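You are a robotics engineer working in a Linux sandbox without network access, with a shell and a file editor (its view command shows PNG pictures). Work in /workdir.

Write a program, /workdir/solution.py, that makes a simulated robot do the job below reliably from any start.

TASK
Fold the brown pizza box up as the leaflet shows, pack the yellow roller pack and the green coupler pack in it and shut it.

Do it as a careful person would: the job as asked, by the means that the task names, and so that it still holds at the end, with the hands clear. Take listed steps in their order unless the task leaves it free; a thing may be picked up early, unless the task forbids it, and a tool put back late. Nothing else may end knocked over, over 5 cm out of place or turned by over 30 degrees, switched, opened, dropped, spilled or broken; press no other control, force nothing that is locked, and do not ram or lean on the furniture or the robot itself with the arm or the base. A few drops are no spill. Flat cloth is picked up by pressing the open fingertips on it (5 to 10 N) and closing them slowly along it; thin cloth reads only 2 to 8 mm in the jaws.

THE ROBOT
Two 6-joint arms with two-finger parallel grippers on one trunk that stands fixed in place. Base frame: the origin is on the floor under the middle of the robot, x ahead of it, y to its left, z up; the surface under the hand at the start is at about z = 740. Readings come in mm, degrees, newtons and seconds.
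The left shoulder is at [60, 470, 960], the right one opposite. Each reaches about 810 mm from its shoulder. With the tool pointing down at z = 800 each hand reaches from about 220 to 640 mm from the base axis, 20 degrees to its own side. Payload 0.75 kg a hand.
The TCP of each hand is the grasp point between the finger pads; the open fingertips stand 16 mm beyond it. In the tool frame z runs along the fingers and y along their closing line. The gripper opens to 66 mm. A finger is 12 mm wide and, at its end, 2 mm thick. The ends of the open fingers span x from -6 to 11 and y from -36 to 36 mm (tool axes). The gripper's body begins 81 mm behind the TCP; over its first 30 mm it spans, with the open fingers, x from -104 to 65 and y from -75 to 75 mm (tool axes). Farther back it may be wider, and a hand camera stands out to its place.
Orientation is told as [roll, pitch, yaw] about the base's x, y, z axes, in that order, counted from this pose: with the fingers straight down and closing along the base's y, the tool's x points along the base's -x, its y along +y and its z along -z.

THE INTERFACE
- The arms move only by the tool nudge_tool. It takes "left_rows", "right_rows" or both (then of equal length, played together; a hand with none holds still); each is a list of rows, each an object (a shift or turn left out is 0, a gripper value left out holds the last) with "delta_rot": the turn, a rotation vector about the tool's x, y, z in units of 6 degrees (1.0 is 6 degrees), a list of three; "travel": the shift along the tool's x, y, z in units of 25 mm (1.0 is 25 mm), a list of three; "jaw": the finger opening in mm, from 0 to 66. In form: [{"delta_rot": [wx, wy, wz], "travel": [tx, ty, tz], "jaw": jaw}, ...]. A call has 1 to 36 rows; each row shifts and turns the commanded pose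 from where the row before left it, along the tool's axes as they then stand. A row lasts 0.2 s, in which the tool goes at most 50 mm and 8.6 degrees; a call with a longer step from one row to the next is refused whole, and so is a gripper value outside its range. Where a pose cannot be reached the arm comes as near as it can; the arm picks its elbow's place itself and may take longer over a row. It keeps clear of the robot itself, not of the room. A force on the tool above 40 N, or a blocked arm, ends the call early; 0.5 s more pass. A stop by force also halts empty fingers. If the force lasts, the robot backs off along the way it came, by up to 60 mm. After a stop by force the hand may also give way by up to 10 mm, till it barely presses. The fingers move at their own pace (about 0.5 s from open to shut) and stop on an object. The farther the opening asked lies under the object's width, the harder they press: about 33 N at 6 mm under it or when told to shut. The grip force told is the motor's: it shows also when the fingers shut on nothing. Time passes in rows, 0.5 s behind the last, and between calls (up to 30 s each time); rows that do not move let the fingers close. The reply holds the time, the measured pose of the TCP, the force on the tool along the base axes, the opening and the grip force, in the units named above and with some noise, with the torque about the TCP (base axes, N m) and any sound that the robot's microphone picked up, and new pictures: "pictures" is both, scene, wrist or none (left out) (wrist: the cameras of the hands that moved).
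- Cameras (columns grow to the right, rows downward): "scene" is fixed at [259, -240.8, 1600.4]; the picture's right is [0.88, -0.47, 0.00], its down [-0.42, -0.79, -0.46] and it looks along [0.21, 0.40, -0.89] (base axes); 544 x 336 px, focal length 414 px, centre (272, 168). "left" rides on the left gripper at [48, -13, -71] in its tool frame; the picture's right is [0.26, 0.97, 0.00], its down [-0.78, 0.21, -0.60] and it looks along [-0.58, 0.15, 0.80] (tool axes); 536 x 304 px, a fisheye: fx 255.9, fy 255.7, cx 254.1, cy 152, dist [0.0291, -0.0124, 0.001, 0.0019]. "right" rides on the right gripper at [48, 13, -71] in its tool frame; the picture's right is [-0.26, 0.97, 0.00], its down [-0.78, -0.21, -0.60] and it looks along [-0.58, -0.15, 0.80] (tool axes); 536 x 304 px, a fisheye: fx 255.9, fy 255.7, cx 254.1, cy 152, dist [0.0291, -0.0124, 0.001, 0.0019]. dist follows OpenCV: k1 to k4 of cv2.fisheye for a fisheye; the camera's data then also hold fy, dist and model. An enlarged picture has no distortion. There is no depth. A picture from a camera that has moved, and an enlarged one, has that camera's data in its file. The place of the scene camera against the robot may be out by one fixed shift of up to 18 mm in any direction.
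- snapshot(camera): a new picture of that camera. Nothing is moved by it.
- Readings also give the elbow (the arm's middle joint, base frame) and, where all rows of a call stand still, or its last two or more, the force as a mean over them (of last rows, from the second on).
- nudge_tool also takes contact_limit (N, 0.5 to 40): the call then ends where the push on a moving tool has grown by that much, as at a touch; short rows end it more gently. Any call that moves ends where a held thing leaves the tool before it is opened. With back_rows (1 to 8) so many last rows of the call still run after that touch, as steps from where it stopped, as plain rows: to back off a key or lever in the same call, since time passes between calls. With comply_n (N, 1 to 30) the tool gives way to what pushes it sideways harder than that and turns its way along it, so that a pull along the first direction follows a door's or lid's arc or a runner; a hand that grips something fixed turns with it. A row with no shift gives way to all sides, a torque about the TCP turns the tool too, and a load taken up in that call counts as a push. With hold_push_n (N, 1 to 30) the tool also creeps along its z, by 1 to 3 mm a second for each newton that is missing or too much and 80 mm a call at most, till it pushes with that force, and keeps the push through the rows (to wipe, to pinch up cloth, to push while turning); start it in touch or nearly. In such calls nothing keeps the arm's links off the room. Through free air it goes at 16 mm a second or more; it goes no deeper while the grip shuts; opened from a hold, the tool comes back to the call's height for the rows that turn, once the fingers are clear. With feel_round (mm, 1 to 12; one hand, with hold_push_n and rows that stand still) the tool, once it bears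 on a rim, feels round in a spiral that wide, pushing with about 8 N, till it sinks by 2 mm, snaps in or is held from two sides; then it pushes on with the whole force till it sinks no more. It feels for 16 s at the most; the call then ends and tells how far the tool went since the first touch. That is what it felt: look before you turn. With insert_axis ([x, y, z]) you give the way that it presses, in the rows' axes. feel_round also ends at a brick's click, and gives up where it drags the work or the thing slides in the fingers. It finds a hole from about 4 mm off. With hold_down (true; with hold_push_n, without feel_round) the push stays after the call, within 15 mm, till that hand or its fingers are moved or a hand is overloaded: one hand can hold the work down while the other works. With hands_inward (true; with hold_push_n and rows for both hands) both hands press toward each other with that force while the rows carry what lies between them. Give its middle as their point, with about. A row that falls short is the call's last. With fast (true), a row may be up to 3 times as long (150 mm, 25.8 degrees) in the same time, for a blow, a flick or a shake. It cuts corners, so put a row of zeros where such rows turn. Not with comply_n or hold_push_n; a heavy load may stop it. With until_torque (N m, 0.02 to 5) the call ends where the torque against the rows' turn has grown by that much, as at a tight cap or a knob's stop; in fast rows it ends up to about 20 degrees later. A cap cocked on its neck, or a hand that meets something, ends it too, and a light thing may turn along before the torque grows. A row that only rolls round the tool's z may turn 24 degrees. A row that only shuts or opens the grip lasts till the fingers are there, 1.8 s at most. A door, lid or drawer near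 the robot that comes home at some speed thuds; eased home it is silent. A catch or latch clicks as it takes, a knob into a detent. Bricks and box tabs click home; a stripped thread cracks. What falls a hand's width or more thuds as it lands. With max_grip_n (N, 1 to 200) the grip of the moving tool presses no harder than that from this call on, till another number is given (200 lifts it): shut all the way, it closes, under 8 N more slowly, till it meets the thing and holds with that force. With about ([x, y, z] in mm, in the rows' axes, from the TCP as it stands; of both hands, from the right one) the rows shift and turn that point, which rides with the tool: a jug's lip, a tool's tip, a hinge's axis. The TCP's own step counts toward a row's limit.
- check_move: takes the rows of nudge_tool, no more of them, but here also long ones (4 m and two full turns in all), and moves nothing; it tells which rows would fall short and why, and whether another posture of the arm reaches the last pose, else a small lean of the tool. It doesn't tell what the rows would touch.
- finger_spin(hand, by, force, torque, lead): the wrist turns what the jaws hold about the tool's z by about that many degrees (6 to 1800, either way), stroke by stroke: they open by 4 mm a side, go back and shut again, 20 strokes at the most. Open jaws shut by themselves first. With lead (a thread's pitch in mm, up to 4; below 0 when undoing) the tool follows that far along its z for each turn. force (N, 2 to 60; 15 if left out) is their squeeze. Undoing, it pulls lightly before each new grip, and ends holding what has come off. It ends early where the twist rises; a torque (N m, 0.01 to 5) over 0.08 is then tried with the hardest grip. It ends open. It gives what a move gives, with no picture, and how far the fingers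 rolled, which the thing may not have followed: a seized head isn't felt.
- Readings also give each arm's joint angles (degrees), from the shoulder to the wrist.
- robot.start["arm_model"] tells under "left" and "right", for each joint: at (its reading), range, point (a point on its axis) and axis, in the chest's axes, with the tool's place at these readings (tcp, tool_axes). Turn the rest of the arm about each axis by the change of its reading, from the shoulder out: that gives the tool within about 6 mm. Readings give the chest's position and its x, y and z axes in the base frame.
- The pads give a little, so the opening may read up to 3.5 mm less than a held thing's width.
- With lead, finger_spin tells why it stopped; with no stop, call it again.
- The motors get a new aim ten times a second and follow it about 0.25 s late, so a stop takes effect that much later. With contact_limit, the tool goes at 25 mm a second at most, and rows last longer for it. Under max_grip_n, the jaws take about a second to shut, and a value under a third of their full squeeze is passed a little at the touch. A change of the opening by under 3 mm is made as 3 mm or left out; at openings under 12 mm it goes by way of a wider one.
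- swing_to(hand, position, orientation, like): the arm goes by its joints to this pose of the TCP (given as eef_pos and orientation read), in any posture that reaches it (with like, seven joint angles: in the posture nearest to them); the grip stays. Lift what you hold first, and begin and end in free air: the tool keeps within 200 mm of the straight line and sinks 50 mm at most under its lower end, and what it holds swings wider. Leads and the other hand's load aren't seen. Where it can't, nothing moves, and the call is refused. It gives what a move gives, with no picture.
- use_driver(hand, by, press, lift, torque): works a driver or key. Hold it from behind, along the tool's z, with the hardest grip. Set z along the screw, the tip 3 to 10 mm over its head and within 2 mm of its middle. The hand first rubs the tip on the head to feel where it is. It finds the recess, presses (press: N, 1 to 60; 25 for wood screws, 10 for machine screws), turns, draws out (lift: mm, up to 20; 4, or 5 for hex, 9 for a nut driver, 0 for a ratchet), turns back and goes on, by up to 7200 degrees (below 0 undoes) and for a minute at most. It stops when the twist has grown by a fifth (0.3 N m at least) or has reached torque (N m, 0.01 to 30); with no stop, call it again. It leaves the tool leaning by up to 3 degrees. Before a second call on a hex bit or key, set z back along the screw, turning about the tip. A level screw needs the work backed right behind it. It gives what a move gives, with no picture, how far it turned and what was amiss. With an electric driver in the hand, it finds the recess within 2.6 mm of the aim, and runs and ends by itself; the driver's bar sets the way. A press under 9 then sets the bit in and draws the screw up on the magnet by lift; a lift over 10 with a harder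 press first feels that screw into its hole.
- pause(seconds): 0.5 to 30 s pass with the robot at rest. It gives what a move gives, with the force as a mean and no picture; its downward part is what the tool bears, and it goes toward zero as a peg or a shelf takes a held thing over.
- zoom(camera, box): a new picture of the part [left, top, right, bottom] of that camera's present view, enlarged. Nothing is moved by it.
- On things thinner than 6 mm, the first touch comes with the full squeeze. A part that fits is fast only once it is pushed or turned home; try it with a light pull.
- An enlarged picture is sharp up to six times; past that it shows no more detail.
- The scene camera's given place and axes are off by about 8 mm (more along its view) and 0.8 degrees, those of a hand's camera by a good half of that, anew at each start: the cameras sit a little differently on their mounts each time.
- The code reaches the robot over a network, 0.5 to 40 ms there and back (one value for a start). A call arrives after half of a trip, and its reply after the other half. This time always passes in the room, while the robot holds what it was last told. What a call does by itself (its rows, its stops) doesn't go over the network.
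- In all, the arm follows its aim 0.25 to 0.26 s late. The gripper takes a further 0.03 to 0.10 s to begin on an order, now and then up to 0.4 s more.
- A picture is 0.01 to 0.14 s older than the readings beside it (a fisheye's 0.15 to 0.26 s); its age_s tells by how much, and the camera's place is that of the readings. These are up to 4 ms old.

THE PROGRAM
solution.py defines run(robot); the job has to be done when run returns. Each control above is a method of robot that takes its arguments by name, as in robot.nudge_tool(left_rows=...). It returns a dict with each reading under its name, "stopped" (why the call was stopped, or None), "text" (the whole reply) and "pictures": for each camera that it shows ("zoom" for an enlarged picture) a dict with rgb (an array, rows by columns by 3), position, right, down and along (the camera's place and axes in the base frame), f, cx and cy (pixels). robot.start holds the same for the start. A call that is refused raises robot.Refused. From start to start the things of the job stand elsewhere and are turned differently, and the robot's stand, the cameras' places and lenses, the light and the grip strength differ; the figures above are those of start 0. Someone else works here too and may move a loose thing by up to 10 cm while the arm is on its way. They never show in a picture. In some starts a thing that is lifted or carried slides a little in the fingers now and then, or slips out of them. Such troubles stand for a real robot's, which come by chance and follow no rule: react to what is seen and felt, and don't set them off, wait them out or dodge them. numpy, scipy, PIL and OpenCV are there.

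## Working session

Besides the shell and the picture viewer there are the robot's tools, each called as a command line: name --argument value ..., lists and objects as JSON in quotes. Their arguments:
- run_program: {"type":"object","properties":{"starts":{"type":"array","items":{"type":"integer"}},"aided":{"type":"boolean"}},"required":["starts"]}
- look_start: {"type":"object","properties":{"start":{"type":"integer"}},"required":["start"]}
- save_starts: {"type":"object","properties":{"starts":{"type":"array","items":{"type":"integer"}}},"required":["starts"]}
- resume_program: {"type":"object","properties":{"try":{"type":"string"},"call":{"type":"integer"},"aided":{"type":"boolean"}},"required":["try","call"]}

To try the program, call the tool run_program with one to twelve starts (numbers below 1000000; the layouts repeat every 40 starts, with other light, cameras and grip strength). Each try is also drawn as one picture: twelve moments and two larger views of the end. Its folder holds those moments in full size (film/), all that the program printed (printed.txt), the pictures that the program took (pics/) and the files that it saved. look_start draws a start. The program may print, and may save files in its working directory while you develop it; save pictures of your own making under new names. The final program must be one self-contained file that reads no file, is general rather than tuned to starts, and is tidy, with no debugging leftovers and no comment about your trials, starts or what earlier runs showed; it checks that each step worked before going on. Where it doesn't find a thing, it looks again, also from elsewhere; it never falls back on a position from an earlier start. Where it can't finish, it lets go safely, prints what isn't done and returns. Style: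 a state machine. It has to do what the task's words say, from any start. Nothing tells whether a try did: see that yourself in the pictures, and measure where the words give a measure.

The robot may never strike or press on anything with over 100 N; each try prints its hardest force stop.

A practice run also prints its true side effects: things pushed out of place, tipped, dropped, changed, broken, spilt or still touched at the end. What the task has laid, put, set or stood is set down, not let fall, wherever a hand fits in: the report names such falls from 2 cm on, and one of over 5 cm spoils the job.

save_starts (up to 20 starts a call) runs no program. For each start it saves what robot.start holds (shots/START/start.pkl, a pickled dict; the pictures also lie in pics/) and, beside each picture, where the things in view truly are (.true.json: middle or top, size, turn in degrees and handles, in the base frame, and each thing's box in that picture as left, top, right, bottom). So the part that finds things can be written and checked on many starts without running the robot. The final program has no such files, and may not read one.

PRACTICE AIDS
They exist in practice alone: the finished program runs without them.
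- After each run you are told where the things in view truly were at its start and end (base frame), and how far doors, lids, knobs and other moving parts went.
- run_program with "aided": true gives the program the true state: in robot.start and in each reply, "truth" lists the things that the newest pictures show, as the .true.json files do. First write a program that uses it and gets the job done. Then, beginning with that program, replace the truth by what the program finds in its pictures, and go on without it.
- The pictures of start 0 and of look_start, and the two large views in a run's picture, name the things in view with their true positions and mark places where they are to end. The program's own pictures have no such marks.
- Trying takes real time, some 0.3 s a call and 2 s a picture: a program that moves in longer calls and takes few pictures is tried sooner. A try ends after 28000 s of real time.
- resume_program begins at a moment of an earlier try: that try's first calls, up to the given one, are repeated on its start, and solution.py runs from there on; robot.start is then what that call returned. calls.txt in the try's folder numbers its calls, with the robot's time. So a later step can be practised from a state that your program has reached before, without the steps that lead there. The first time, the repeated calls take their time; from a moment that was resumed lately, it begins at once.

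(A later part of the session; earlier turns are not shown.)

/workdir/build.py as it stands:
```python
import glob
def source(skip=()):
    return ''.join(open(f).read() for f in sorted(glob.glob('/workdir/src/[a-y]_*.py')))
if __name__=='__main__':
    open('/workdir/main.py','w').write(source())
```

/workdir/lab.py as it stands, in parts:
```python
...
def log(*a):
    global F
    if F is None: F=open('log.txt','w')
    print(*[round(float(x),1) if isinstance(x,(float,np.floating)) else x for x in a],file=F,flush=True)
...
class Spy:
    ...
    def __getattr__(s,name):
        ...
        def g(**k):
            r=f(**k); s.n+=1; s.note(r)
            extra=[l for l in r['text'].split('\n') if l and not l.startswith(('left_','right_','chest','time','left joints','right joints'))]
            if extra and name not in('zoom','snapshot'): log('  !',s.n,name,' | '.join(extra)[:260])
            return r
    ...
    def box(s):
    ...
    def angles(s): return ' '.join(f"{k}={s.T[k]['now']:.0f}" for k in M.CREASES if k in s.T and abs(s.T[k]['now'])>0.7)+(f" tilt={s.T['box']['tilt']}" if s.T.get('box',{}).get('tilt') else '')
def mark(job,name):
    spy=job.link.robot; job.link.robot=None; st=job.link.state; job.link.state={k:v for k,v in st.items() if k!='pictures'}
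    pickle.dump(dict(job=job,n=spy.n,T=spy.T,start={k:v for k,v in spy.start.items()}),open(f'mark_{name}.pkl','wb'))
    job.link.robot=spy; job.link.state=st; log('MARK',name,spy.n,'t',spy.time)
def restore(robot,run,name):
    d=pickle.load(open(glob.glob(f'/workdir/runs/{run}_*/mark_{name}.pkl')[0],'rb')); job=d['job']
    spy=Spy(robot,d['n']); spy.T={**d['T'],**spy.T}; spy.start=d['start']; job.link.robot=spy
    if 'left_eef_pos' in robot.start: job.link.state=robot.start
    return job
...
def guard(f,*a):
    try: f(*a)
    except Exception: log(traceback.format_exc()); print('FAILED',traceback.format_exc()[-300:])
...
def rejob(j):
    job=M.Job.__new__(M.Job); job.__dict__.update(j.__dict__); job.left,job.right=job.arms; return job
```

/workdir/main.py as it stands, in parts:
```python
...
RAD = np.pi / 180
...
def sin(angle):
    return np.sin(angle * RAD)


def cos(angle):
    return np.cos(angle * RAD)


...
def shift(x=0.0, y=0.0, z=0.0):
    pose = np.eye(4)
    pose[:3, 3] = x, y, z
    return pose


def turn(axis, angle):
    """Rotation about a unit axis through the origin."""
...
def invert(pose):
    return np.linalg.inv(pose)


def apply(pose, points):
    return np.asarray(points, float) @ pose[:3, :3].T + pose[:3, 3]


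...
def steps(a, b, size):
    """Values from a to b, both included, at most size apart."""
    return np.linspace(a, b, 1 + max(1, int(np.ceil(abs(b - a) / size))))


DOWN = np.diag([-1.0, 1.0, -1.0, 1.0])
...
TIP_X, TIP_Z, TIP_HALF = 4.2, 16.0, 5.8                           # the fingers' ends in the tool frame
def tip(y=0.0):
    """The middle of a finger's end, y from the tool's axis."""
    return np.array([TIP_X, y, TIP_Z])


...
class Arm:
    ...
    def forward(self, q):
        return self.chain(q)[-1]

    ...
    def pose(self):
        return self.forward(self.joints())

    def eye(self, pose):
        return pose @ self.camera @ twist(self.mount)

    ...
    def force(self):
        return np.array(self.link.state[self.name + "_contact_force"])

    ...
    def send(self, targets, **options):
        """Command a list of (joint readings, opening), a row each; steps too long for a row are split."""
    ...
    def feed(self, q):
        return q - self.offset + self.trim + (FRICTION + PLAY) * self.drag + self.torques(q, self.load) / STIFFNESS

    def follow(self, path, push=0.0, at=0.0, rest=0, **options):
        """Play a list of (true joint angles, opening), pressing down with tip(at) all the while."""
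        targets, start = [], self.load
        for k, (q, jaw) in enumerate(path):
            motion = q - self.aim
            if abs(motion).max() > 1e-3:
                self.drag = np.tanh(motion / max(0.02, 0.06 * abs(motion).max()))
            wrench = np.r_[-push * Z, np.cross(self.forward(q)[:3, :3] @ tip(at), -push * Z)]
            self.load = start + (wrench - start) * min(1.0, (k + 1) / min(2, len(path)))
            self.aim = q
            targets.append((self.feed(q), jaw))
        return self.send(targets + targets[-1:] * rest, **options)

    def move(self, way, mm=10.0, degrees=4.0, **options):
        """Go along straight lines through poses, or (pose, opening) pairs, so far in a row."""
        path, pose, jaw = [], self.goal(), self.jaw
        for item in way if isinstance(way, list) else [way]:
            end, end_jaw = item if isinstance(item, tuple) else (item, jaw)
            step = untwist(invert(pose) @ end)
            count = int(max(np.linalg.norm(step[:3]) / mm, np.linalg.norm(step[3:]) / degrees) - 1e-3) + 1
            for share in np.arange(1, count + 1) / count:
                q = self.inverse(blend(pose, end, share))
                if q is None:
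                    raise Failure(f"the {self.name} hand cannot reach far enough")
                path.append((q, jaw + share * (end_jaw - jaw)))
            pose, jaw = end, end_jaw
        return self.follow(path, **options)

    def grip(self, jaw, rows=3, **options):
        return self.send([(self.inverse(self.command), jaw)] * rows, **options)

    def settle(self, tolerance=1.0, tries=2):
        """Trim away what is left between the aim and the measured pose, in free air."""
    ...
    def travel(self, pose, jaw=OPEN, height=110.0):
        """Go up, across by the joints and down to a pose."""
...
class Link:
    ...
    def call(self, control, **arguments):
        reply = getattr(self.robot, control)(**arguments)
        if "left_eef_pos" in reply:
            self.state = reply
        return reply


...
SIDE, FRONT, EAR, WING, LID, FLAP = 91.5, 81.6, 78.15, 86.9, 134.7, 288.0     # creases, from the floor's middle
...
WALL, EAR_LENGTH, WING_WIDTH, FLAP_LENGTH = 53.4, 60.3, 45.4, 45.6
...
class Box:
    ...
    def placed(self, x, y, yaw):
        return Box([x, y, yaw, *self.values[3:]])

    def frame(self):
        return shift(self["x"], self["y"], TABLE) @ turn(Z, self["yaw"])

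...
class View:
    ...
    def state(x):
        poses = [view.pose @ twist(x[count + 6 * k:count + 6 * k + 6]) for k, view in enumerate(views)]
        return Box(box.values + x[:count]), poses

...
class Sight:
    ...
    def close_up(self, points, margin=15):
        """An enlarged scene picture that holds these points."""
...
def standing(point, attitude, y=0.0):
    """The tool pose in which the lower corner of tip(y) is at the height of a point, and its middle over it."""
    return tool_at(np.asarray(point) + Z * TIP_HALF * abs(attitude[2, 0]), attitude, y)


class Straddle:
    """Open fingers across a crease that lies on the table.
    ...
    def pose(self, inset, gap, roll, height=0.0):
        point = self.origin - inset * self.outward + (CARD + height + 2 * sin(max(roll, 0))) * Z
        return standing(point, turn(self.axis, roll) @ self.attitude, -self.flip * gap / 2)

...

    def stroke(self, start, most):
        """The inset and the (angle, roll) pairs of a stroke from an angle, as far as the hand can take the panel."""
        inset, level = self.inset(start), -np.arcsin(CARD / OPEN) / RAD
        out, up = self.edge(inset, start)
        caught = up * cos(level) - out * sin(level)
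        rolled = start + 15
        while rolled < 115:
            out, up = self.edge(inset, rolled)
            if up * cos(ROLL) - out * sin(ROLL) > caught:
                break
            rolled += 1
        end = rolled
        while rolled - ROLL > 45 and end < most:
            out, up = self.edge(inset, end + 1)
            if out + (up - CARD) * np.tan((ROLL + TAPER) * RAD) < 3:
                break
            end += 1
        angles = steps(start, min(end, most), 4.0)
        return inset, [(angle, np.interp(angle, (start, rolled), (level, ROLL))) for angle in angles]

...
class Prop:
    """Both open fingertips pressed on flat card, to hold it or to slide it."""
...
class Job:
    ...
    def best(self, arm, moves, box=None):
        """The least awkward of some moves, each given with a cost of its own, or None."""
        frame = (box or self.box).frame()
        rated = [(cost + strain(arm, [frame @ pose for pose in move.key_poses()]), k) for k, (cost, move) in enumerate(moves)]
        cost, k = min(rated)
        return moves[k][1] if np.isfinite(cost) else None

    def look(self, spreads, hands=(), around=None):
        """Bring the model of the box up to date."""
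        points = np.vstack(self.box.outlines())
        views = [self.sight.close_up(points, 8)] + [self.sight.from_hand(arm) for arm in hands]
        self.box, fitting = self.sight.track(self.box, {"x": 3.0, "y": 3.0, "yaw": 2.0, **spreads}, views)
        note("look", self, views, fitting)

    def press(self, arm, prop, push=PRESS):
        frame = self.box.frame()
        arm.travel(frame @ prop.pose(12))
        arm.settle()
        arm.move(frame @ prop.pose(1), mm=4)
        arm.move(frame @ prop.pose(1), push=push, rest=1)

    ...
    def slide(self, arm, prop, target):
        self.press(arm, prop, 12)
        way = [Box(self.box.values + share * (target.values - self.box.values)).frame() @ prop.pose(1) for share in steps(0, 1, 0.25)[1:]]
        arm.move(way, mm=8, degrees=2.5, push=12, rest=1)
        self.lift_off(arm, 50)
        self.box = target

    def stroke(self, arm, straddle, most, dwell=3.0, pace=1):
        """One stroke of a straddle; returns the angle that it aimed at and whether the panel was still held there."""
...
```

resume_program --try "017_start6" --call 59 --aided true

```text
start 6: the program ran to its end; ended at 351 s after 249 calls; force stops 0; side effects: spares box right side is still touched; picture: runs/019_start6/film.png
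truly, at the start (base frame, mm): brown pizza box middle [380.0, 126.0, 741.0], turned -5.0 degrees; yellow roller pack middle [556.0, -203.0, 757.0], turned 99.0 degrees; brown pizza box inside top [381.0, 128.0, 743.0], turned -5.0 degrees; green coupler pack middle [447.0, -221.0, 757.0], turned 99.0 degrees; brown pizza box back wall middle [390.0, 234.0, 741.0], turned to -0.0 degrees (shut 90.0, open 0.0); brown pizza box left back ear middle [272.0, 244.0, 741.0], turned to 0.0 degrees (shut 90.0, open 0.0); brown pizza box left side middle [263.0, 136.0, 741.0], turned to -0.0 degrees (shut 90.0, open 0.0); brown pizza box right back ear middle [507.0, 224.0, 741.0], turned to 0.0 degrees (shut 90.0, open 0.0); brown pizza box right side middle [498.0, 117.0, 741.0], turned to 0.0 degrees (shut 90.0, open 0.0); brown pizza box lid middle [398.0, 337.0, 741.0], turned to 0.0 degrees (shut 90.0, open 0.0); brown pizza box front wall middle [371.0, 19.0, 741.0], turned to -0.0 degrees (shut 90.0, open 0.0); brown pizza box left lid wing middle [291.0, 349.0, 741.0], turned to 0.0 degrees (shut 90.0, open 0.0); brown pizza box left front ear middle [254.0, 29.0, 741.0], turned to -0.0 degrees (shut 90.0, open 0.0); brown pizza box right lid wing middle [506.0, 331.0, 741.0], turned to 0.0 degrees (shut 90.0, open 0.0); brown pizza box wall top middle [369.0, -11.0, 741.0], turned to -0.0 degrees (shut 90.0, open 0.0); brown pizza box right front ear middle [489.0, 9.0, 741.0], turned to -0.0 degrees (shut 90.0, open 0.0)
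truly, at the end (base frame, mm): brown pizza box middle [244.0, 162.0, 741.0], turned 9.0 degrees; yellow roller pack middle [556.0, -203.0, 757.0], turned 99.0 degrees; brown pizza box inside top [244.0, 164.0, 742.0], turned 9.0 degrees; brown pizza box right side middle [360.0, 180.0, 756.0], turned to -0.0 degrees (shut 90.0, open 0.0); brown pizza box right back ear middle [343.0, 286.0, 754.0], turned to 0.1 degrees (shut 90.0, open 0.0); brown pizza box right front ear middle [376.0, 74.0, 758.0], turned to 0.1 degrees (shut 90.0, open 0.0); brown pizza box back wall middle [228.0, 269.0, 739.0], turned to -0.0 degrees (shut 90.0, open 0.0); brown pizza box right lid wing middle [317.0, 390.0, 750.0], turned to 0.0 degrees (shut 90.0, open 0.0); brown pizza box front wall middle [260.0, 55.0, 743.0], turned to 0.0 degrees (shut 90.0, open 0.0); brown pizza box wall top middle [265.0, 25.0, 743.0], turned to -0.0 degrees (shut 90.0, open 0.0); brown pizza box lid middle [212.0, 371.0, 737.0], turned to 0.0 degrees (shut 90.0, open 0.0); brown pizza box inner wall middle [269.0, -4.0, 744.0], turned to -0.0 degrees (shut 90.0, open 0.0); brown pizza box left side middle [128.0, 144.0, 726.0], turned to 0.0 degrees (shut 90.0, open 0.0); brown pizza box left back ear middle [112.0, 250.0, 724.0], turned to 0.0 degrees (shut 90.0, open 0.0); brown pizza box left front ear middle [145.0, 38.0, 728.0], turned to 0.0 degrees (shut 90.0, open 0.0); brown pizza box left lid wing middle [106.0, 358.0, 723.0], turned to 0.0 degrees (shut 90.0, open 0.0)
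truly, parts that move: brown pizza box back wall turns from 90 (shut) to 0 (open) degrees: -0 at the start, -0 to -0 on the way, -0 at the end; brown pizza box left back ear turns from 90 (shut) to 0 (open) degrees: 0 at the start, 0 to 0.1 on the way, 0 at the end; brown pizza box left side turns from 90 (shut) to 0 (open) degrees: -0 at the start, -0 to -0 on the way, 0 at the end; brown pizza box right back ear turns from 90 (shut) to 0 (open) degrees: 0 at the start, 0 to 0.1 on the way, 0.1 at the end; brown pizza box right side turns from 90 (shut) to 0 (open) degrees: 0 at the start, 0 to 10.5 on the way, -0 at the end; brown pizza box lid turns from 90 (shut) to 0 (open) degrees: 0 at the start, 0 to 0 on the way, 0 at the end; brown pizza box front wall turns from 90 (shut) to 0 (open) degrees: -0 at the start, -0 to -0 on the way, 0 at the end; brown pizza box left lid wing turns from 90 (shut) to 0 (open) degrees: 0 at the start, 0 to 0 on the way, 0 at the end
```

```bash
cd /workdir && cat $(ls -d runs/* | tail -1)/log.txt
```

```text
69 look [387.4 132.5  -3.2] err [ 0.6 -2.7 -0.5] fit 235  | 
0 -2.6 -33 9 9 [ 83.8   2.9 149.7   0.4  65.9] [ 85.2   3.3 146.2   1.6  61. ] [ 84.6   3.7 143.8  11.1  59.7] [5.8, 60.8, 10.5, 59.7, 10.5]
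0 -2.6 -33 4 4 [ 84.4   3.  150.2   0.5  65.9] [ 84.9   3.3 145.5   1.3  60.6] [ 84.3   2.9 144.   10.1  60.2] [5.4, 60.5, 10.3, 60.2, 10.3]
0 -4 0 12 9 [ 87.8   4.3 152.    0.4  64.3] [ 94.8   3.2 146.2   0.5  51.4] [ 89.7   3.5 139.9   9.9  50.6] [6.0, 50.6, 10.1, 50.6, 10.2]
0 -4 0 12 4 [ 85.6   4.9 150.3   0.4  64.8] [ 94.4   2.5 143.7  -0.3  49.4] [ 86.3   3.1 133.2   8.7  47.2] [5.3, 49.1, 0.0, 47.2, 0.0]
0 -5.5 0 14 4 [ 86.7   6.1 150.7   0.3  64.2] [ 97.4   4.2 146.7   0.6  49.4] [ 88.8   3.7 135.1   9.4  46.7] [5.4, 48.6, 0.0, 46.7, 0.0]
0 -4 -33 6 6 [ 87.3   3.4 151.4  -0.1  64.2] [ 90.4   3.2 145.    0.5  54.7] [ 87.8   3.3 140.2   9.8  52.8] [5.2, 53.0, 9.9, 52.8, 10.0]
0 -4 -33 3 3 [ 86.1   3.7 149.7  -0.1  63.7] [ 91.8   2.9 145.9   0.3  54.1] [ 86.    3.3 134.9   9.5  49.3] [5.6, 53.9, 0.0, 49.3, 0.0]
0 -5.5 -33 6 6 [ 88.5   4.8 152.   -0.3  63.7] [100.4   3.1 149.5   0.4  49.1] [ 91.2   3.4 137.5   9.2  46.7] [-0.0, 46.7, -0.0, 46.7, -0.0]
-12 -2.6 -33 9 9 [ 85.3   2.5 151.1   0.1  65.9] [ 86.4   2.7 143.4   1.1  57. ] [ 87.2   2.8 133.8   8.6  47. ] [4.8, 53.8, 0.0, 47.0, 0.0]
-12 -2.6 -33 4 4 [ 85.    2.6 150.8  -0.   65.9] [ 84.8   2.5 144.3   0.5  59.5] [ 83.5   2.3 142.    9.4  59. ] [5.1, 59.4, 9.7, 59.0, 0.0]
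-12 -4 0 12 9 [ 88.6   3.7 153.5   0.1  65. ] [ 93.6   3.  143.2   0.3  49.6] [ 87.8   3.3 136.7   9.2  49.3] [5.2, 49.3, 8.9, 49.3, 9.0]
-12 -4 0 12 4 [ 87.6   3.9 152.9   0.2  65.4] [ 93.4   2.5 142.6  -0.3  49.3] [ 86.7   2.1 133.6   7.6  47.2] [4.1, 48.8, 0.0, 47.2, 0.0]
-12 -5.5 0 14 4 [ 88.3   5.9 153.    0.2  65. ] [ 98.    3.9 147.2   0.4  49.3] [ 90.6   2.7 137.1   8.4  46.9] [0.0, 47.0, 0.0, 46.9, 0.0]
-12 -4 -33 6 6 [ 88.7   3.7 153.2  -0.2  64.6] [ 94.2   2.  145.2  -0.8  51. ] [ 87.9   2.2 135.3   7.7  47.8] [4.1, 49.6, 0.0, 47.8, 0.0]
-12 -4 -33 3 3 [ 87.1   3.  150.7  -0.7  63.7] [ 91.5   2.4 144.   -0.3  52.6] [ 86.5   2.6 133.1   8.2  46.9] [4.5, 52.2, 0.5, 46.9, 0.5]
-12 -5.5 -33 6 6 [ 87.4   4.8 151.2  -0.4  64. ] [ 98.5   3.1 147.8   0.4  49.4] [ 89.4   2.8 136.5   8.6  47.5] [-0.0, 47.7, -0.0, 47.5, -0.0]
```

```bash
cd /workdir && cat > solution.py <<'E'
import sys; sys.path.insert(0,'/workdir')
from lab import *
def run(robot): guard(body,robot)
def body(robot):
    job=rejob(restore(robot,'017','slid')); L,R=job.arms; spy=job.link.robot
    prop=job.best(L,[(abs(l),M.Prop(0,20,h,l)) for h in range(0,360,30) for l in (-30,-15,0,15,30)])
    job.slide(L,prop,job.box.placed(410,135,0)); job.look({'x':8,'y':8,'yaw':4},[L]); mark(job,'slid')
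    for crease,W,alongs,g1,g2 in [('far wall',M.WALL,(25,50),6,6),('far wing',45.4,(228,),4,4),('flap',45.6,(0,),9,9),('near wing',45.4,(228,),6,6),('near wall',M.WALL,(0,25,-25),4,4)]:
        s=job.best(L,[(abs(l)+abs(a)/100,M.Straddle(crease,W,a,l,f)) for l in range(-24,25,8) for f in (1,-1) for a in alongs])
        if s is None: log('no',crease); continue
        def ang():
            job.sight.close_up(M.apply(L.pose(),[[0,0,0]]),45); return spy.T[crease]['now']
        def tips():
            P=M.invert(job.box.frame())@L.pose(); g=L.gap(); c=M.TIP_HALF*abs(P[2,0]); B,A=M.apply(P,[M.tip(-s.flip*g/2),M.tip(s.flip*g/2)])
            return np.r_[B@s.outward-s.distance,B[2]-c,A@s.outward-s.distance-W,A[2]-c,g]
        f=job.box.frame(); b=7; g0=W+b; at=-s.flip*g0/2; wide=min(66,g0+7)
        def rollnow(): return np.arcsin(s.flip*L.pose()[2,1])/M.RAD
        L.travel(f@s.pose(b,wide,-2,12),jaw=wide); L.settle(0.8); L.move(f@s.pose(b,wide,-2,0.5),mm=4)
        L.move(f@s.pose(b,wide,-2,0.5),push=17,at=at,rest=1); t0=tips()
        L.move([(f@s.pose(b,g0,-2,0.5),g0-12)],mm=2,push=17,at=at,rest=5,max_grip_n=g1); t1=tips()
        gap=L.gap(); want=-np.arcsin(3.4/gap)/M.RAD; cmd=-2; T=[]
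        for k in range(2):
            cmd+=want-rollnow()
            L.move([(f@s.pose(b,gap,cmd,0.5),g0-12)],push=20,at=at/2,rest=1); T.append(tips()[[1,3,4]])
            if rollnow()<want+0.25: break
        out=[]
        for roll in (7,11,15,19,24,30,38):
            L.move([(f@s.pose(b,gap-roll/15,roll,0.5),g0-12)],degrees=2.5,push=17,at=at,max_grip_n=g2); out+=[ang()]
            if L.gap()<gap-8: break
        log(crease,round(s.attitude[2,0],2),g1,t0,t1,*T,round(cmd,1),tips(),out)
        L.move([(f@s.pose(b,66,roll/2,0.5),66),f@s.pose(b,66,-2,0.5)],push=17,at=at); L.move(f@s.pose(b,66,-2,12),mm=6)
        job.box[crease]=ang(); job.look({crease:3},[L])
E
```

```text
(no output)
```

resume_program --try "017_start6" --call 59 --aided true

```text
start 6: the program ran to its end; ended at 202 s after 89 calls; force stops 0; side effects: none; picture: runs/020_start6/film.png
truly, at the start (base frame, mm): brown pizza box middle [380.0, 126.0, 741.0], turned -5.0 degrees; yellow roller pack middle [556.0, -203.0, 757.0], turned 99.0 degrees; brown pizza box inside top [381.0, 128.0, 743.0], turned -5.0 degrees; green coupler pack middle [447.0, -221.0, 757.0], turned 99.0 degrees; brown pizza box back wall middle [390.0, 234.0, 741.0], turned to -0.0 degrees (shut 90.0, open 0.0); brown pizza box left back ear middle [272.0, 244.0, 741.0], turned to 0.0 degrees (shut 90.0, open 0.0); brown pizza box left side middle [263.0, 136.0, 741.0], turned to -0.0 degrees (shut 90.0, open 0.0); brown pizza box right back ear middle [507.0, 224.0, 741.0], turned to 0.0 degrees (shut 90.0, open 0.0); brown pizza box right side middle [498.0, 117.0, 741.0], turned to 0.0 degrees (shut 90.0, open 0.0); brown pizza box lid middle [398.0, 337.0, 741.0], turned to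 0.0 degrees (shut 90.0, open 0.0); brown pizza box front wall middle [371.0, 19.0, 741.0], turned to -0.0 degrees (shut 90.0, open 0.0); brown pizza box left lid wing middle [291.0, 349.0, 741.0], turned to 0.0 degrees (shut 90.0, open 0.0); brown pizza box left front ear middle [254.0, 29.0, 741.0], turned to -0.0 degrees (shut 90.0, open 0.0); brown pizza box right lid wing middle [506.0, 331.0, 741.0], turned to 0.0 degrees (shut 90.0, open 0.0); brown pizza box wall top middle [369.0, -11.0, 741.0], turned to -0.0 degrees (shut 90.0, open 0.0); brown pizza box right front ear middle [489.0, 9.0, 741.0], turned to -0.0 degrees (shut 90.0, open 0.0)
truly, at the end (base frame, mm): brown pizza box middle [410.0, 125.0, 742.0], turned 2.0 degrees; yellow roller pack middle [556.0, -203.0, 757.0], turned 99.0 degrees; brown pizza box inside top [410.0, 126.0, 743.0], turned 2.0 degrees; green coupler pack middle [447.0, -221.0, 757.0], turned 99.0 degrees; brown pizza box left side middle [292.0, 121.0, 742.0], turned to 0.0 degrees (shut 90.0, open 0.0); brown pizza box left front ear middle [295.0, 13.0, 742.0], turned to 0.0 degrees (shut 90.0, open 0.0); brown pizza box left back ear middle [288.0, 228.0, 742.0], turned to 0.1 degrees (shut 90.0, open 0.0); brown pizza box front wall middle [413.0, 16.0, 742.0], turned to 0.0 degrees (shut 90.0, open 0.0); brown pizza box back wall middle [406.0, 233.0, 742.0], turned to 0.0 degrees (shut 90.0, open 0.0); brown pizza box wall top middle [414.0, -13.0, 742.0], turned to 0.0 degrees (shut 90.0, open 0.0); brown pizza box inner wall middle [415.0, -43.0, 742.0], turned to 0.0 degrees (shut 90.0, open 0.0); brown pizza box right side middle [528.0, 129.0, 742.0], turned to 0.1 degrees (shut 90.0, open 0.0); brown pizza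 box lid middle [402.0, 336.0, 741.0], turned to -0.0 degrees (shut 90.0, open 0.0); brown pizza box right front ear middle [531.0, 21.0, 742.0], turned to 0.0 degrees (shut 90.0, open 0.0); brown pizza box right back ear middle [524.0, 236.0, 742.0], turned to 0.0 degrees (shut 90.0, open 0.0); brown pizza box right lid wing middle [510.0, 343.0, 742.0], turned to 0.1 degrees (shut 90.0, open 0.0)
truly, parts that move: brown pizza box back wall turns from 90 (shut) to 0 (open) degrees: -0 at the start, -0 to 0.1 on the way, 0 at the end; brown pizza box left back ear turns from 90 (shut) to 0 (open) degrees: 0 at the start, 0 to 0.1 on the way, 0.1 at the end; brown pizza box left side turns from 90 (shut) to 0 (open) degrees: -0 at the start, -0 to 0.1 on the way, 0 at the end; brown pizza box right back ear turns from 90 (shut) to 0 (open) degrees: 0 at the start, 0 to 0 on the way, 0 at the end; brown pizza box right side turns from 90 (shut) to 0 (open) degrees: 0 at the start, 0 to 14.1 on the way, 0.1 at the end; brown pizza box lid turns from 90 (shut) to 0 (open) degrees: 0 at the start, -0.1 to 0 on the way, -0 at the end; brown pizza box front wall turns from 90 (shut) to 0 (open) degrees: -0 at the start, -0 to -0 on the way, 0 at the end; brown pizza box left lid wing turns from 90 (shut) to 0 (open) degrees: 0 at the start, 0 to 10.2 on the way, 0.2 at the end
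```

```bash
cd /workdir && cat $(ls -d runs/* | tail -1)/log.txt
```

```text
69 look [402.8 128.   -2.2] err [ 0.4 -2.6 -0.5] fit 217  | 
MARK slid 69 t 118.7
far wall 0.0 6 [-5.5  3.2  6.9  1.5 65.9] [-5.7  2.9  0.1  1.9 59.2] [ 3.5  0.6 54.6] -4.3 [-4.5  3.9 -9.6 16.5 49.9] [10.4, 14.1, 0.1]
87 look [394.4 130.4  -1.7] err [ 1.  -3.  -0.7] fit 225 far wall=-0±0.4 | 
far wing 0.3 4 [-7.5  2.3  8.4  0.2 61.4] [-6.9  2.8  0.2  1.2 52.5] [ 2.7  0.  48.6] [ 2.3 -0.4 48. ] -4.5 [-4.4  2.8 -8.7 10.8 41.9] [11.2, 0.0]
104 look [391.4 127.4  -0.5] err [ 0.6 -2.4 -0.5] fit 218 far wing=-0±0.6 | 
flap 0.0 9 [-6.5  2.2  8.2  0.3 60.3] [-3.7  2.4  0.1  0.8 49.4] [ 2.6 -0.2 43. ] -4.1 [ 2.5  2.4 -4.5  7.5 39. ] [0.0]
118 look [391.8 119.9   0.2] err [ 0.2 -2.9 -0.6] fit 208 flap=-0±0.4 | 
near wing 0.3 6 [-10.    2.7   3.9   0.5  59.4] [-8.6  2.5 -1.   0.6 53.1] [ 2.8  0.2 44.8] [ 2.6 -0.  41.8] -4.0 [ 3.1  2.6 -1.3  8.2 41.4] [10.2]
133 look [407.1 121.8   1.4] err [ 0.3 -3.4 -0.6] fit 240 near wing=-0±0.8 | 
near wall 0.0 4 [-7.1  4.1  5.4  1.7 65.9] [-6.6  4.1 -2.1  2.3 57.9] [ 3.9  1.3 50.7] [ 4.2  1.4 49.3] -3.9 [ 3.4  3.8 -2.6 10.1 47.8] [0.0]
148 look [410.1 121.2   1.4] err [ 0.5 -3.4 -0.6] fit 193 near wall=0±0.8 | 
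```

```bash
cd /workdir && cat > solution.py <<'E'
import sys; sys.path.insert(0,'/workdir')
from lab import *
def run(robot): guard(body,robot)
def body(robot):
    job=rejob(restore(robot,'020','slid')); L,R=job.arms; spy=job.link.robot
    for crease,W,alongs,b,g1,P,walk in [('far wall',M.WALL,(25,50),9,13,23,0),('far wing',45.4,(228,),14,7,20,0),('flap',45.6,(0,),14,13,23,0),('near wing',45.4,(228,),14,7,20,1),('near wall',M.WALL,(0,25,-25),9,7,20,1)]:
        s=job.best(L,[(abs(l)+abs(a)/100,M.Straddle(crease,W,a,l,f)) for l in range(-24,25,8) for f in (1,-1) for a in alongs])
        if s is None: log('no',crease); continue
        def ang():
            job.sight.close_up(M.apply(L.pose(),[[0,0,0]]),45); return spy.T[crease]['now']
        def tips():
            P=M.invert(job.box.frame())@L.pose(); g=L.gap(); c=M.TIP_HALF*abs(P[2,0]); B,A=M.apply(P,[M.tip(-s.flip*g/2),M.tip(s.flip*g/2)])
            return np.r_[B@s.outward-s.distance,B[2]-c,A@s.outward-s.distance-W,A[2]-c,g,job.link.state['left_grasp_force']]
        f=job.box.frame(); g0=W+b; at=-s.flip*g0/2; wide=66; lv=-2.7
        L.travel(f@s.pose(b,wide,lv,12),jaw=wide); L.settle(0.8); L.move(f@s.pose(b,wide,lv,0.5),mm=4)
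        L.move(f@s.pose(b,wide,lv,0.5),push=P,at=at,rest=1); t0=tips()
        L.move([(f@s.pose(b,g0,lv,0.5),g0-14)],mm=2,push=P,at=at,rest=5,max_grip_n=g1); t1=tips()
        gap=L.gap(); log(crease,round(s.attitude[2,0],2),'N',g1,'walk',walk,t0,t1)
        extra=np.eye(4)
        for roll in (4,7,9,11,13,15,17,20,24,30):
            L.move([(f@s.pose(b,gap-roll/15,roll,0.5)@extra,g0-14)],degrees=2.5,push=P,at=at); a=ang()
            log('   ',roll,tips(),a)
            if walk and roll==4:
                d=-np.sign(s.attitude[2,0]+1e-3)*22; c=M.tip()+[0,0,0]; extra=M.shift(*c)@M.turn(M.Y,d)@M.shift(*-c)
                extra=M.invert(f@s.pose(b,gap,roll,0.5))@M.shift(z=2.2*(abs(M.sin(np.arcsin(s.attitude[2,0])/M.RAD*0+d))-0)*2.6-5.8*abs(s.attitude[2,0])*0)@f@s.pose(b,gap,roll,0.5)@extra if abs(s.attitude[2,0])<0.1 else extra
                L.move([(f@s.pose(b,gap,roll,0.5)@extra,g0-14)],degrees=2.5,push=P,at=at); log('   walked',tips(),ang())
            if L.gap()<gap-9: break
        L.move([(f@s.pose(b,66,roll/2,0.5),66),f@s.pose(b,66,-2,0.5)],push=17,at=at); L.move(f@s.pose(b,66,-2,12),mm=6)
        job.box[crease]=ang(); job.look({crease:3},[L])
E
```

```text
(no output)
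```

resume_program --try "020_start6" --call 69 --aided true

```text
start 6: the program ran to its end; ended at 209 s after 96 calls; force stops 0; side effects: none; picture: runs/021_start6/film.png
truly, at the start (base frame, mm): brown pizza box middle [380.0, 126.0, 741.0], turned -5.0 degrees; yellow roller pack middle [556.0, -203.0, 757.0], turned 99.0 degrees; brown pizza box inside top [381.0, 128.0, 743.0], turned -5.0 degrees; green coupler pack middle [447.0, -221.0, 757.0], turned 99.0 degrees; brown pizza box back wall middle [390.0, 234.0, 741.0], turned to -0.0 degrees (shut 90.0, open 0.0); brown pizza box left back ear middle [272.0, 244.0, 741.0], turned to 0.0 degrees (shut 90.0, open 0.0); brown pizza box left side middle [263.0, 136.0, 741.0], turned to -0.0 degrees (shut 90.0, open 0.0); brown pizza box right back ear middle [507.0, 224.0, 741.0], turned to 0.0 degrees (shut 90.0, open 0.0); brown pizza box right side middle [498.0, 117.0, 741.0], turned to 0.0 degrees (shut 90.0, open 0.0); brown pizza box lid middle [398.0, 337.0, 741.0], turned to 0.0 degrees (shut 90.0, open 0.0); brown pizza box front wall middle [371.0, 19.0, 741.0], turned to -0.0 degrees (shut 90.0, open 0.0); brown pizza box left lid wing middle [291.0, 349.0, 741.0], turned to 0.0 degrees (shut 90.0, open 0.0); brown pizza box left front ear middle [254.0, 29.0, 741.0], turned to -0.0 degrees (shut 90.0, open 0.0); brown pizza box right lid wing middle [506.0, 331.0, 741.0], turned to 0.0 degrees (shut 90.0, open 0.0); brown pizza box wall top middle [369.0, -11.0, 741.0], turned to -0.0 degrees (shut 90.0, open 0.0); brown pizza box right front ear middle [489.0, 9.0, 741.0], turned to -0.0 degrees (shut 90.0, open 0.0)
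truly, at the end (base frame, mm): brown pizza box middle [389.0, 138.0, 742.0], turned -2.0 degrees; yellow roller pack middle [556.0, -203.0, 757.0], turned 99.0 degrees; brown pizza box inside top [389.0, 139.0, 743.0], turned -2.0 degrees; green coupler pack middle [447.0, -221.0, 757.0], turned 99.0 degrees; brown pizza box left side middle [271.0, 141.0, 742.0], turned to 0.4 degrees (shut 90.0, open 0.0); brown pizza box left front ear middle [268.0, 33.0, 742.0], turned to 0.0 degrees (shut 90.0, open 0.0); brown pizza box left back ear middle [274.0, 248.0, 742.0], turned to 0.1 degrees (shut 90.0, open 0.0); brown pizza box front wall middle [386.0, 29.0, 742.0], turned to 0.0 degrees (shut 90.0, open 0.0); brown pizza box back wall middle [392.0, 246.0, 742.0], turned to -0.0 degrees (shut 90.0, open 0.0); brown pizza box wall top middle [385.0, -1.0, 742.0], turned to 0.0 degrees (shut 90.0, open 0.0); brown pizza box inner wall middle [384.0, -30.0, 742.0], turned to 0.0 degrees (shut 90.0, open 0.0); brown pizza box right side middle [507.0, 134.0, 742.0], turned to 0.0 degrees (shut 90.0, open 0.0); brown pizza box lid middle [395.0, 349.0, 741.0], turned to -0.0 degrees (shut 90.0, open 0.0); brown pizza box right front ear middle [504.0, 27.0, 742.0], turned to 0.0 degrees (shut 90.0, open 0.0); brown pizza box right back ear middle [510.0, 242.0, 742.0], turned to 0.1 degrees (shut 90.0, open 0.0); brown pizza box right lid wing middle [502.0, 349.0, 742.0], turned to 0.1 degrees (shut 90.0, open 0.0)
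truly, parts that move: brown pizza box back wall turns from 90 (shut) to 0 (open) degrees: -0 at the start, -0 to 0.1 on the way, -0 at the end; brown pizza box left back ear turns from 90 (shut) to 0 (open) degrees: 0 at the start, 0 to 0.1 on the way, 0.1 at the end; brown pizza box left side turns from 90 (shut) to 0 (open) degrees: -0 at the start, -0 to 8.2 on the way, 0.4 at the end; brown pizza box right back ear turns from 90 (shut) to 0 (open) degrees: 0 at the start, 0 to 0.1 on the way, 0.1 at the end; brown pizza box right side turns from 90 (shut) to 0 (open) degrees: 0 at the start, 0 to 11.7 on the way, 0 at the end; brown pizza box lid turns from 90 (shut) to 0 (open) degrees: 0 at the start, -0.1 to 0 on the way, -0 at the end; brown pizza box front wall turns from 90 (shut) to 0 (open) degrees: -0 at the start, -0 to -0 on the way, 0 at the end; brown pizza box left lid wing turns from 90 (shut) to 0 (open) degrees: 0 at the start, 0 to 8.8 on the way, 0.3 at the end
```

```bash
cd /workdir && cat $(ls -d runs/* | tail -1)/log.txt
```

```text
far wall 0.0 N 13 walk 0 [-7.6  3.3  4.8  0.5 65.9  0. ] [-7.5  3.6  0.5  1.3 61.4 11.6]
    4 [-7.1  3.7  0.4  8.5 61.1 10.6] 8.4
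    7 [-7.8  3.6 -0.7 11.4 61.  12.2] 11.7
    9 [ -7.    3.9 -12.7  10.9  48.2   0. ] 0.0
86 look [398.7 129.2  -2. ] err [ 0.9 -2.6 -0.7] fit 229 far wall=-0±0.4 | 
far wing 0.3 N 7 walk 0 [-11.1   2.4   9.4  -0.1  65.9   0.4] [-11.3   2.3  -0.4   0.4  56.3   5.8]
    4 [-10.7   2.8  -0.3   7.5  56.    6. ] 8.6
    7 [-11.2   2.8  -1.2   9.9  55.8   6.1] 11.9
    9 [-10.7   3.1  -1.2  12.4  55.7   6.3] 14.6
    11 [-10.2   2.9 -11.3  11.5  45.1   0.2] 0.1
105 look [397.7 128.5  -1.8] err [ 0.5 -2.5 -0.5] fit 207 far wing=-1±0.6 | 
flap 0.0 N 13 walk 0 [-13.4   2.5   6.2  -0.4  65.3   0.1] [-10.9   2.4   1.5  -0.2  58.1  12.4]
    4 [-10.9   2.6   1.2   6.8  57.8  11.8] 8.8
    7 [-10.7   2.6   0.6   9.7  57.4  11.1] 12.8
    9 [-11.3   2.7  -0.3  11.7  57.3  12.3] 15.4
    11 [-11.1   2.7  -0.6  13.3  57.1  12. ] 17.5
    13 [-10.8   2.6  -0.8  15.2  57.   11.8] 20.1
    15 [-10.9   2.9  -1.7  17.1  56.6  10.7] 22.5
    17 [-10.9   2.8  -2.6  19.1  56.3  12.1] 25.4
    20 [-10.9   2.8  -3.7  21.4  56.   11.5] 28.7
    24 [-10.7   2.9  -5.5  25.   55.4  11.5] 33.9
    30 [-8.8  3.1 -8.5 28.6 52.5 11.3] 39.7
136 look [397.4 128.8  -1.8] err [ 0.4 -3.  -0.5] fit 208 flap=15±0.5 | flap=16
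near wing 0.1 N 7 walk 1 [-13.1   2.9   6.5   0.1  65.1   0. ] [-11.3   2.3   0.2  -0.1  57.    6.4]
    4 [-10.8   2.2   0.1   6.7  56.5   6. ] 8.8
   walked [-6.3  2.3 -7.2  5.4 44.6  0. ] 0.3
150 look [394.5 130.6  -1.6] err [ 0.9 -3.  -0.6] fit 226 near wing=-0±0.7 | flap=16
near wall 0.0 N 7 walk 1 [-10.7   4.    1.8   0.7  65.9   0. ] [-10.5   4.1  -1.8   1.4  62.2   5.7]
    4 [-10.3   4.2  -2.    8.5  61.9   5.9] 8.2
   walked [-3.   3.3 -7.5  7.2 49.   0.7] 0.4
165 look [389.8 134.6  -2.2] err [ 1.  -3.  -0.7] fit 201 near wall=1±0.8 | flap=16
```

```bash
cd /workdir && cat > solution.py <<'E'
import sys; sys.path.insert(0,'/workdir')
from lab import *
def run(robot): guard(body,robot)
def body(robot):
    job=rejob(restore(robot,'020','slid')); L,R=job.arms; spy=job.link.robot
    M.ROLL=24
    for crease,W,alongs,b in [('far wall',M.WALL,(25,50),8.5),('far wing',45.4,(228,),15),('flap',45.6,(0,),15),('near wing',45.4,(228,),15),('near wall',M.WALL,(0,25,-25),8.5)]:
        s=job.best(L,[(10*abs(l)+abs(a)/100,M.Straddle(crease,W,a,l,f)) for l in range(-24,25,8) for f in (1,-1) for a in alongs])
        if s is None: log('no',crease); continue
        def ang():
            job.sight.close_up(M.apply(L.pose(),[[0,0,0]]),45); return spy.T[crease]['now']
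        def tips():
            P=M.invert(job.box.frame())@L.pose(); g=L.gap(); c=M.TIP_HALF*abs(P[2,0]); B,A=M.apply(P,[M.tip(-s.flip*g/2),M.tip(s.flip*g/2)])
            return np.r_[B@s.outward-s.distance,B[2]-c,A@s.outward-s.distance-W,A[2]-c,g]
        def rollnow(): return np.arcsin(s.flip*L.pose()[2,1])/M.RAD
        f=job.box.frame(); g0=W+b; at=-s.flip*33; lv=-2.2; P=21; want=-2.65
        L.travel(f@s.pose(b,66,lv,12)); L.settle(0.8); L.move(f@s.pose(b,66,lv,0.5),mm=4)
        L.move(f@s.pose(b,66,lv,0.5),push=P,at=at,rest=1); log(crease,round(s.attitude[2,0],2),tips(),round(rollnow(),2))
        for k in range(5):
            e=want-rollnow()
            if abs(e)<0.15: break
            lv+=np.clip(0.7*e,-0.4,0.4)
            L.move(f@s.pose(b,66,lv,0.5),push=P,at=at,rest=1); log('   level',round(lv,2),tips(),round(rollnow(),2))
        L.grip(g0-12,5,max_grip_n=12); gap=L.gap(); log('   shut',tips(),round(rollnow(),2))
        out=[]; b2=gap-W
        for roll in (7,13,24):
            L.move([(f@s.pose(b,gap-roll/15,roll,0.5),g0-12)],degrees=2.5,push=P,at=at); out.append(ang())
            if L.gap()<gap-7: break
        log('   ',tips(),out)
        L.move([(f@s.pose(b,66,roll/2,0.5),66),f@s.pose(b,66,-2,0.5)],push=17,at=at); L.move(f@s.pose(b,66,-2,12),mm=6)
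        job.box[crease]=ang(); job.look({crease:3},[L])
E
```

```text
(no output)
```

resume_program --try "020_start6" --call 69 --aided true

```text
start 6: the program ran to its end; ended at 229 s after 94 calls; force stops 1, the hardest at 48 N; side effects: none; picture: runs/022_start6/film.png
truly, at the start (base frame, mm): brown pizza box middle [380.0, 126.0, 741.0], turned -5.0 degrees; yellow roller pack middle [556.0, -203.0, 757.0], turned 99.0 degrees; brown pizza box inside top [381.0, 128.0, 743.0], turned -5.0 degrees; green coupler pack middle [447.0, -221.0, 757.0], turned 99.0 degrees; brown pizza box back wall middle [390.0, 234.0, 741.0], turned to -0.0 degrees (shut 90.0, open 0.0); brown pizza box left back ear middle [272.0, 244.0, 741.0], turned to 0.0 degrees (shut 90.0, open 0.0); brown pizza box left side middle [263.0, 136.0, 741.0], turned to -0.0 degrees (shut 90.0, open 0.0); brown pizza box right back ear middle [507.0, 224.0, 741.0], turned to 0.0 degrees (shut 90.0, open 0.0); brown pizza box right side middle [498.0, 117.0, 741.0], turned to 0.0 degrees (shut 90.0, open 0.0); brown pizza box lid middle [398.0, 337.0, 741.0], turned to 0.0 degrees (shut 90.0, open 0.0); brown pizza box front wall middle [371.0, 19.0, 741.0], turned to -0.0 degrees (shut 90.0, open 0.0); brown pizza box left lid wing middle [291.0, 349.0, 741.0], turned to 0.0 degrees (shut 90.0, open 0.0); brown pizza box left front ear middle [254.0, 29.0, 741.0], turned to -0.0 degrees (shut 90.0, open 0.0); brown pizza box right lid wing middle [506.0, 331.0, 741.0], turned to 0.0 degrees (shut 90.0, open 0.0); brown pizza box wall top middle [369.0, -11.0, 741.0], turned to -0.0 degrees (shut 90.0, open 0.0); brown pizza box right front ear middle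 [489.0, 9.0, 741.0], turned to -0.0 degrees (shut 90.0, open 0.0)
truly, at the end (base frame, mm): brown pizza box middle [401.0, 120.0, 742.0], turned -1.0 degrees; yellow roller pack middle [556.0, -203.0, 757.0], turned 99.0 degrees; brown pizza box inside top [401.0, 122.0, 743.0], turned -1.0 degrees; green coupler pack middle [447.0, -221.0, 757.0], turned 99.0 degrees; brown pizza box left side middle [283.0, 122.0, 745.0], turned to 8.2 degrees (shut 90.0, open 0.0); brown pizza box left front ear middle [282.0, 14.0, 745.0], turned to 0.0 degrees (shut 90.0, open 0.0); brown pizza box left back ear middle [285.0, 229.0, 745.0], turned to 0.1 degrees (shut 90.0, open 0.0); brown pizza box front wall middle [399.0, 12.0, 742.0], turned to 0.0 degrees (shut 90.0, open 0.0); brown pizza box back wall middle [403.0, 228.0, 742.0], turned to -0.0 degrees (shut 90.0, open 0.0); brown pizza box wall top middle [399.0, -18.0, 742.0], turned to 0.0 degrees (shut 90.0, open 0.0); brown pizza box inner wall middle [399.0, -47.0, 742.0], turned to 0.0 degrees (shut 90.0, open 0.0); brown pizza box right side middle [519.0, 118.0, 742.0], turned to 0.1 degrees (shut 90.0, open 0.0); brown pizza box lid middle [404.0, 331.0, 741.0], turned to 0.0 degrees (shut 90.0, open 0.0); brown pizza box right front ear middle [518.0, 11.0, 742.0], turned to 0.0 degrees (shut 90.0, open 0.0); brown pizza box right back ear middle [521.0, 226.0, 742.0], turned to 0.0 degrees (shut 90.0, open 0.0); brown pizza box right lid wing middle [512.0, 333.0, 743.0], turned to 3.9 degrees (shut 90.0, open 0.0)
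truly, parts that move: brown pizza box back wall turns from 90 (shut) to 0 (open) degrees: -0 at the start, -0 to -0 on the way, -0 at the end; brown pizza box left back ear turns from 90 (shut) to 0 (open) degrees: 0 at the start, 0 to 0.1 on the way, 0.1 at the end; brown pizza box left side turns from 90 (shut) to 0 (open) degrees: -0 at the start, -0 to 29 on the way, 8.2 at the end; brown pizza box right back ear turns from 90 (shut) to 0 (open) degrees: 0 at the start, 0 to 0.1 on the way, 0 at the end; brown pizza box right side turns from 90 (shut) to 0 (open) degrees: 0 at the start, 0 to 11.7 on the way, 0.1 at the end; brown pizza box lid turns from 90 (shut) to 0 (open) degrees: 0 at the start, 0 to 0 on the way, 0 at the end; brown pizza box front wall turns from 90 (shut) to 0 (open) degrees: -0 at the start, -0 to 0.1 on the way, 0 at the end; brown pizza box left lid wing turns from 90 (shut) to 0 (open) degrees: 0 at the start, 0 to 12.4 on the way, 1.8 at the end
```

```bash
cd /workdir && cat $(ls -d runs/* | tail -1)/log.txt
```

```text
far wall 0.0 [-7.   3.3  5.5  0.8 65.9] -2.2
   level -2.5 [-8.   2.6  4.4 -0.3 65.9] -2.5
   shut [-7.6  2.7  0.1 -0.3 61.1] -2.8
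    [ -5.7   3.5 -10.8  14.   49.4] [11.7, 0.0]
85 look [399.1 128.9  -2.2] err [ 0.9 -2.7 -0.7] fit 225 far wall=-0±0.4 | 
far wing 0.1 [-14.9   2.    5.5  -0.3  65.9] -2.0
   level -2.6 [-15.9   1.7   4.5  -1.2  65.9] -2.6
   shut [-12.9   1.8   1.6  -1.   60. ] -2.7
    [-9.9  2.8 -8.  13.9 48.6] [13.7, 3.9]
101 look [397.2 127.3  -0.6] err [ 0.4 -2.3 -0.5] fit 222 far wing=3±0.6 | far wing=4
flap 0.0 [-13.    2.3   7.2  -0.2  65.9] -2.2
   level -2.5 [-13.2   2.4   7.1  -0.4  65.9] -2.4
   level -2.7 [-13.2   2.3   7.   -0.3  65.9] -2.3
   level -3.0 [-12.9   2.4   7.2  -0.4  65.8] -2.4
   level -3.1 [-12.9   2.4   7.2  -0.4  65.8] -2.4
   level -3.3 [-12.5   2.8   7.2  -0.6  65.4] -3.0
   shut [ 1.8  2.3  7.6 -0.4 51.5] -3.0
    [ 1.5  2.8 -3.  21.  45. ] [0.1, 0.1, 0.1]
123 look [394.  118.4  -1.1] err [ 0.4 -2.8 -0.6] fit 209 flap=-0±0.4 | far wing=4
near wing 0.1 [-17.9   2.7   1.8  -0.   65.1] -2.4
   level -2.4 [-16.6   3.2   2.2   0.2  64.2] -2.7
   shut [-5.   2.3  1.8  0.1 52.2] -2.4
  ! 133 nudge_tool stops so far: 1, the hardest at 48 N | stopped in row 3 (left hand): the force on the tool passed its limit at 48 N (the readings are from after the stop); the commanded pose is now the measured one
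  ! 135 nudge_tool stops so far: 1, the hardest at 48 N
    [ -6.2   2.7 -12.   20.7  43.5] [12.4, 1.8, 1.8]
  ! 137 nudge_tool stops so far: 1, the hardest at 48 N
  ! 138 nudge_tool stops so far: 1, the hardest at 48 N
141 look [401.5 118.2  -1.3] err [ 0.3 -3.  -0.6] fit 235 near wing=1±0.7 | far wing=4 near wing=2
  ! 142 nudge_tool stops so far: 1, the hardest at 48 N
  ! 143 nudge_tool stops so far: 1, the hardest at 48 N
  ! 144 nudge_tool stops so far: 1, the hardest at 48 N
  ! 145 nudge_tool stops so far: 1, the hardest at 48 N
  ! 146 nudge_tool stops so far: 1, the hardest at 48 N
near wall 0.0 [-10.1   3.8   2.4   1.2  65.9] -2.3
  ! 147 nudge_tool stops so far: 1, the hardest at 48 N
   level -2.5 [-8.9  4.1  3.1  1.3 65.4] -2.5
  ! 148 nudge_tool stops so far: 1, the hardest at 48 N
   level -2.6 [-8.8  4.1  3.   1.3 65.3] -2.5
  ! 149 nudge_tool stops so far: 1, the hardest at 48 N
   level -2.7 [-8.8  4.1  3.1  1.3 65.3] -2.5
  ! 150 nudge_tool stops so far: 1, the hardest at 48 N
   level -2.9 [-8.8  4.1  3.1  1.3 65.3] -2.5
  ! 151 nudge_tool stops so far: 1, the hardest at 48 N
   level -3.0 [-8.5  4.1  3.2  1.3 65.1] -2.4
  ! 152 nudge_tool stops so far: 1, the hardest at 48 N
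   shut [-1.2  4.   2.2  1.3 56.8] -2.7
  ! 153 nudge_tool stops so far: 1, the hardest at 48 N
  ! 155 nudge_tool stops so far: 1, the hardest at 48 N
  ! 157 nudge_tool stops so far: 1, the hardest at 48 N
    [-1.4  3.8 -4.3 26.5 55.4] [11.3, 17.8, 29.0]
  ! 159 nudge_tool stops so far: 1, the hardest at 48 N
  ! 160 nudge_tool stops so far: 1, the hardest at 48 N
163 look [401.6 116.9  -1.5] err [ 0.4 -3.1 -0.8] fit 178 near wall=8±0.8 | far wing=4 near wall=8 near wing=2
```

```bash
cd /workdir && python3 - <<'E'
p='src/b_arm.py'; s=open(p).read()
a=s.index('    def follow('); b=s.index('    def move(')
s=s[:a]+'''    def follow(self, path, push=(0, 0, 0), at=0.0, rest=0, **options):
        """Play a list of (true joint angles, opening), pushing with a force at tip(at) all the while."""
        targets, start = [], self.load
        for k, (q, jaw) in enumerate(path):
            motion = q - self.aim
            if abs(motion).max() > 1e-3:
                self.drag = np.tanh(motion / max(0.02, 0.06 * abs(motion).max()))
            wrench = np.r_[push, np.cross(self.forward(q)[:3, :3] @ tip(at), push)]
            self.load = start + (wrench - start) * min(1.0, (k + 1) / min(2, len(path)))
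            self.aim = q
            targets.append((self.feed(q), jaw))
        return self.send(targets + targets[-1:] * rest, **options)

'''+s[b:]
open(p,'w').write(s)
p='src/g_job.py'; s=open(p).read()
s=s.replace('push=push, rest=1','push=-push * Z, rest=1').replace('push=12, rest=1','push=-12 * Z, rest=1')
s=s[:s.index('    def stroke(')]
open(p,'w').write(s)
p='lab.py'; s=open(p).read()
s=s.replace("'time','left joints','right joints'))]","'time','left joints','right joints','stops so far'))]")
open(p,'w').write(s)
E
cat > solution.py <<'E'
import sys; sys.path.insert(0,'/workdir')
from lab import *
from main import *
def run(robot): guard(body,robot)
def lift(job,arm,crease,W,along,lean,flip,outward,distance,N,top,tell,roll=-5.0,watch=None):
    spy=job.link.robot; f=job.box.frame(); axis=np.cross(outward,Z); origin=distance*outward+along*abs(axis)
    att=turn(axis,roll)@turn(outward,lean)@turn(Z,np.arctan2(-outward[0],outward[1])/RAD+90*(1-flip))@DOWN
    at=flip*33; u=f[:3,:3]@outward
    def pose(a,z): return f@M.standing(origin+a*outward+z*Z,att,at)
    def arc(th):
        if th<=95:
            over=14*np.clip((th-25)/45,0,1); return pose(W*cos(th)+1.5*sin(th)-over*0.16,1.5+W*sin(th)-1.5*cos(th)-over)
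        r=W-14; return pose(r*cos(th)+1.5*sin(th),1.5+r*sin(th)-1.5*cos(th))
    def st(t):
        job.sight.close_up(apply(arm.pose(),[[0,0,0]]),60); A=apply(invert(f)@arm.pose(),tip(at))
        log('  ',t,np.array([A@outward-distance,A[2]-TIP_HALF*abs(att[2,0])]),'roll',np.arcsin(flip*arm.pose()[2,1])/RAD,'F',f[:3,:3].T@arm.force(),spy.box().values[:3],spy.angles())
    arm.travel(pose(W+6,10)); arm.settle(); arm.move(pose(W+6,0),mm=4); arm.move(pose(W+6,0),push=-7*Z,at=at,rest=1); st('down')
    arm.move(pose(W,0),mm=2,push=-7*Z-(N+4)*u,at=at,rest=2); st('edge')
    th=0
    for t in tell:
        arm.move([arc(a) for a in steps(th,t,3 if t<40 else 5)[1:]],mm=6,push=-N*u*(t<95),at=at); th=t; st(t)
    return arc,pose,st
def body(robot):
    job=rejob(restore(robot,'020','slid')); L,R=job.arms; spy=job.link.robot
    job.press(R,M.Prop(-25,-30,-115,38),20); mark(job,'held')
    arc,pose,st=lift(job,L,'far wall',WALL,35,0,1,X,SIDE,4,135,(6,12,18,25,40,60,90,115,135))
    job.link.call('pause',seconds=5); L.move([arc(a) for a in (120,105,90,75,65)],mm=10); st('back')
    L.move(pose(30,75),mm=10); job.box['far wall']=80; job.look({'far wall':8},[L]); mark(job,'far')
E
```

```text
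(no output)
```

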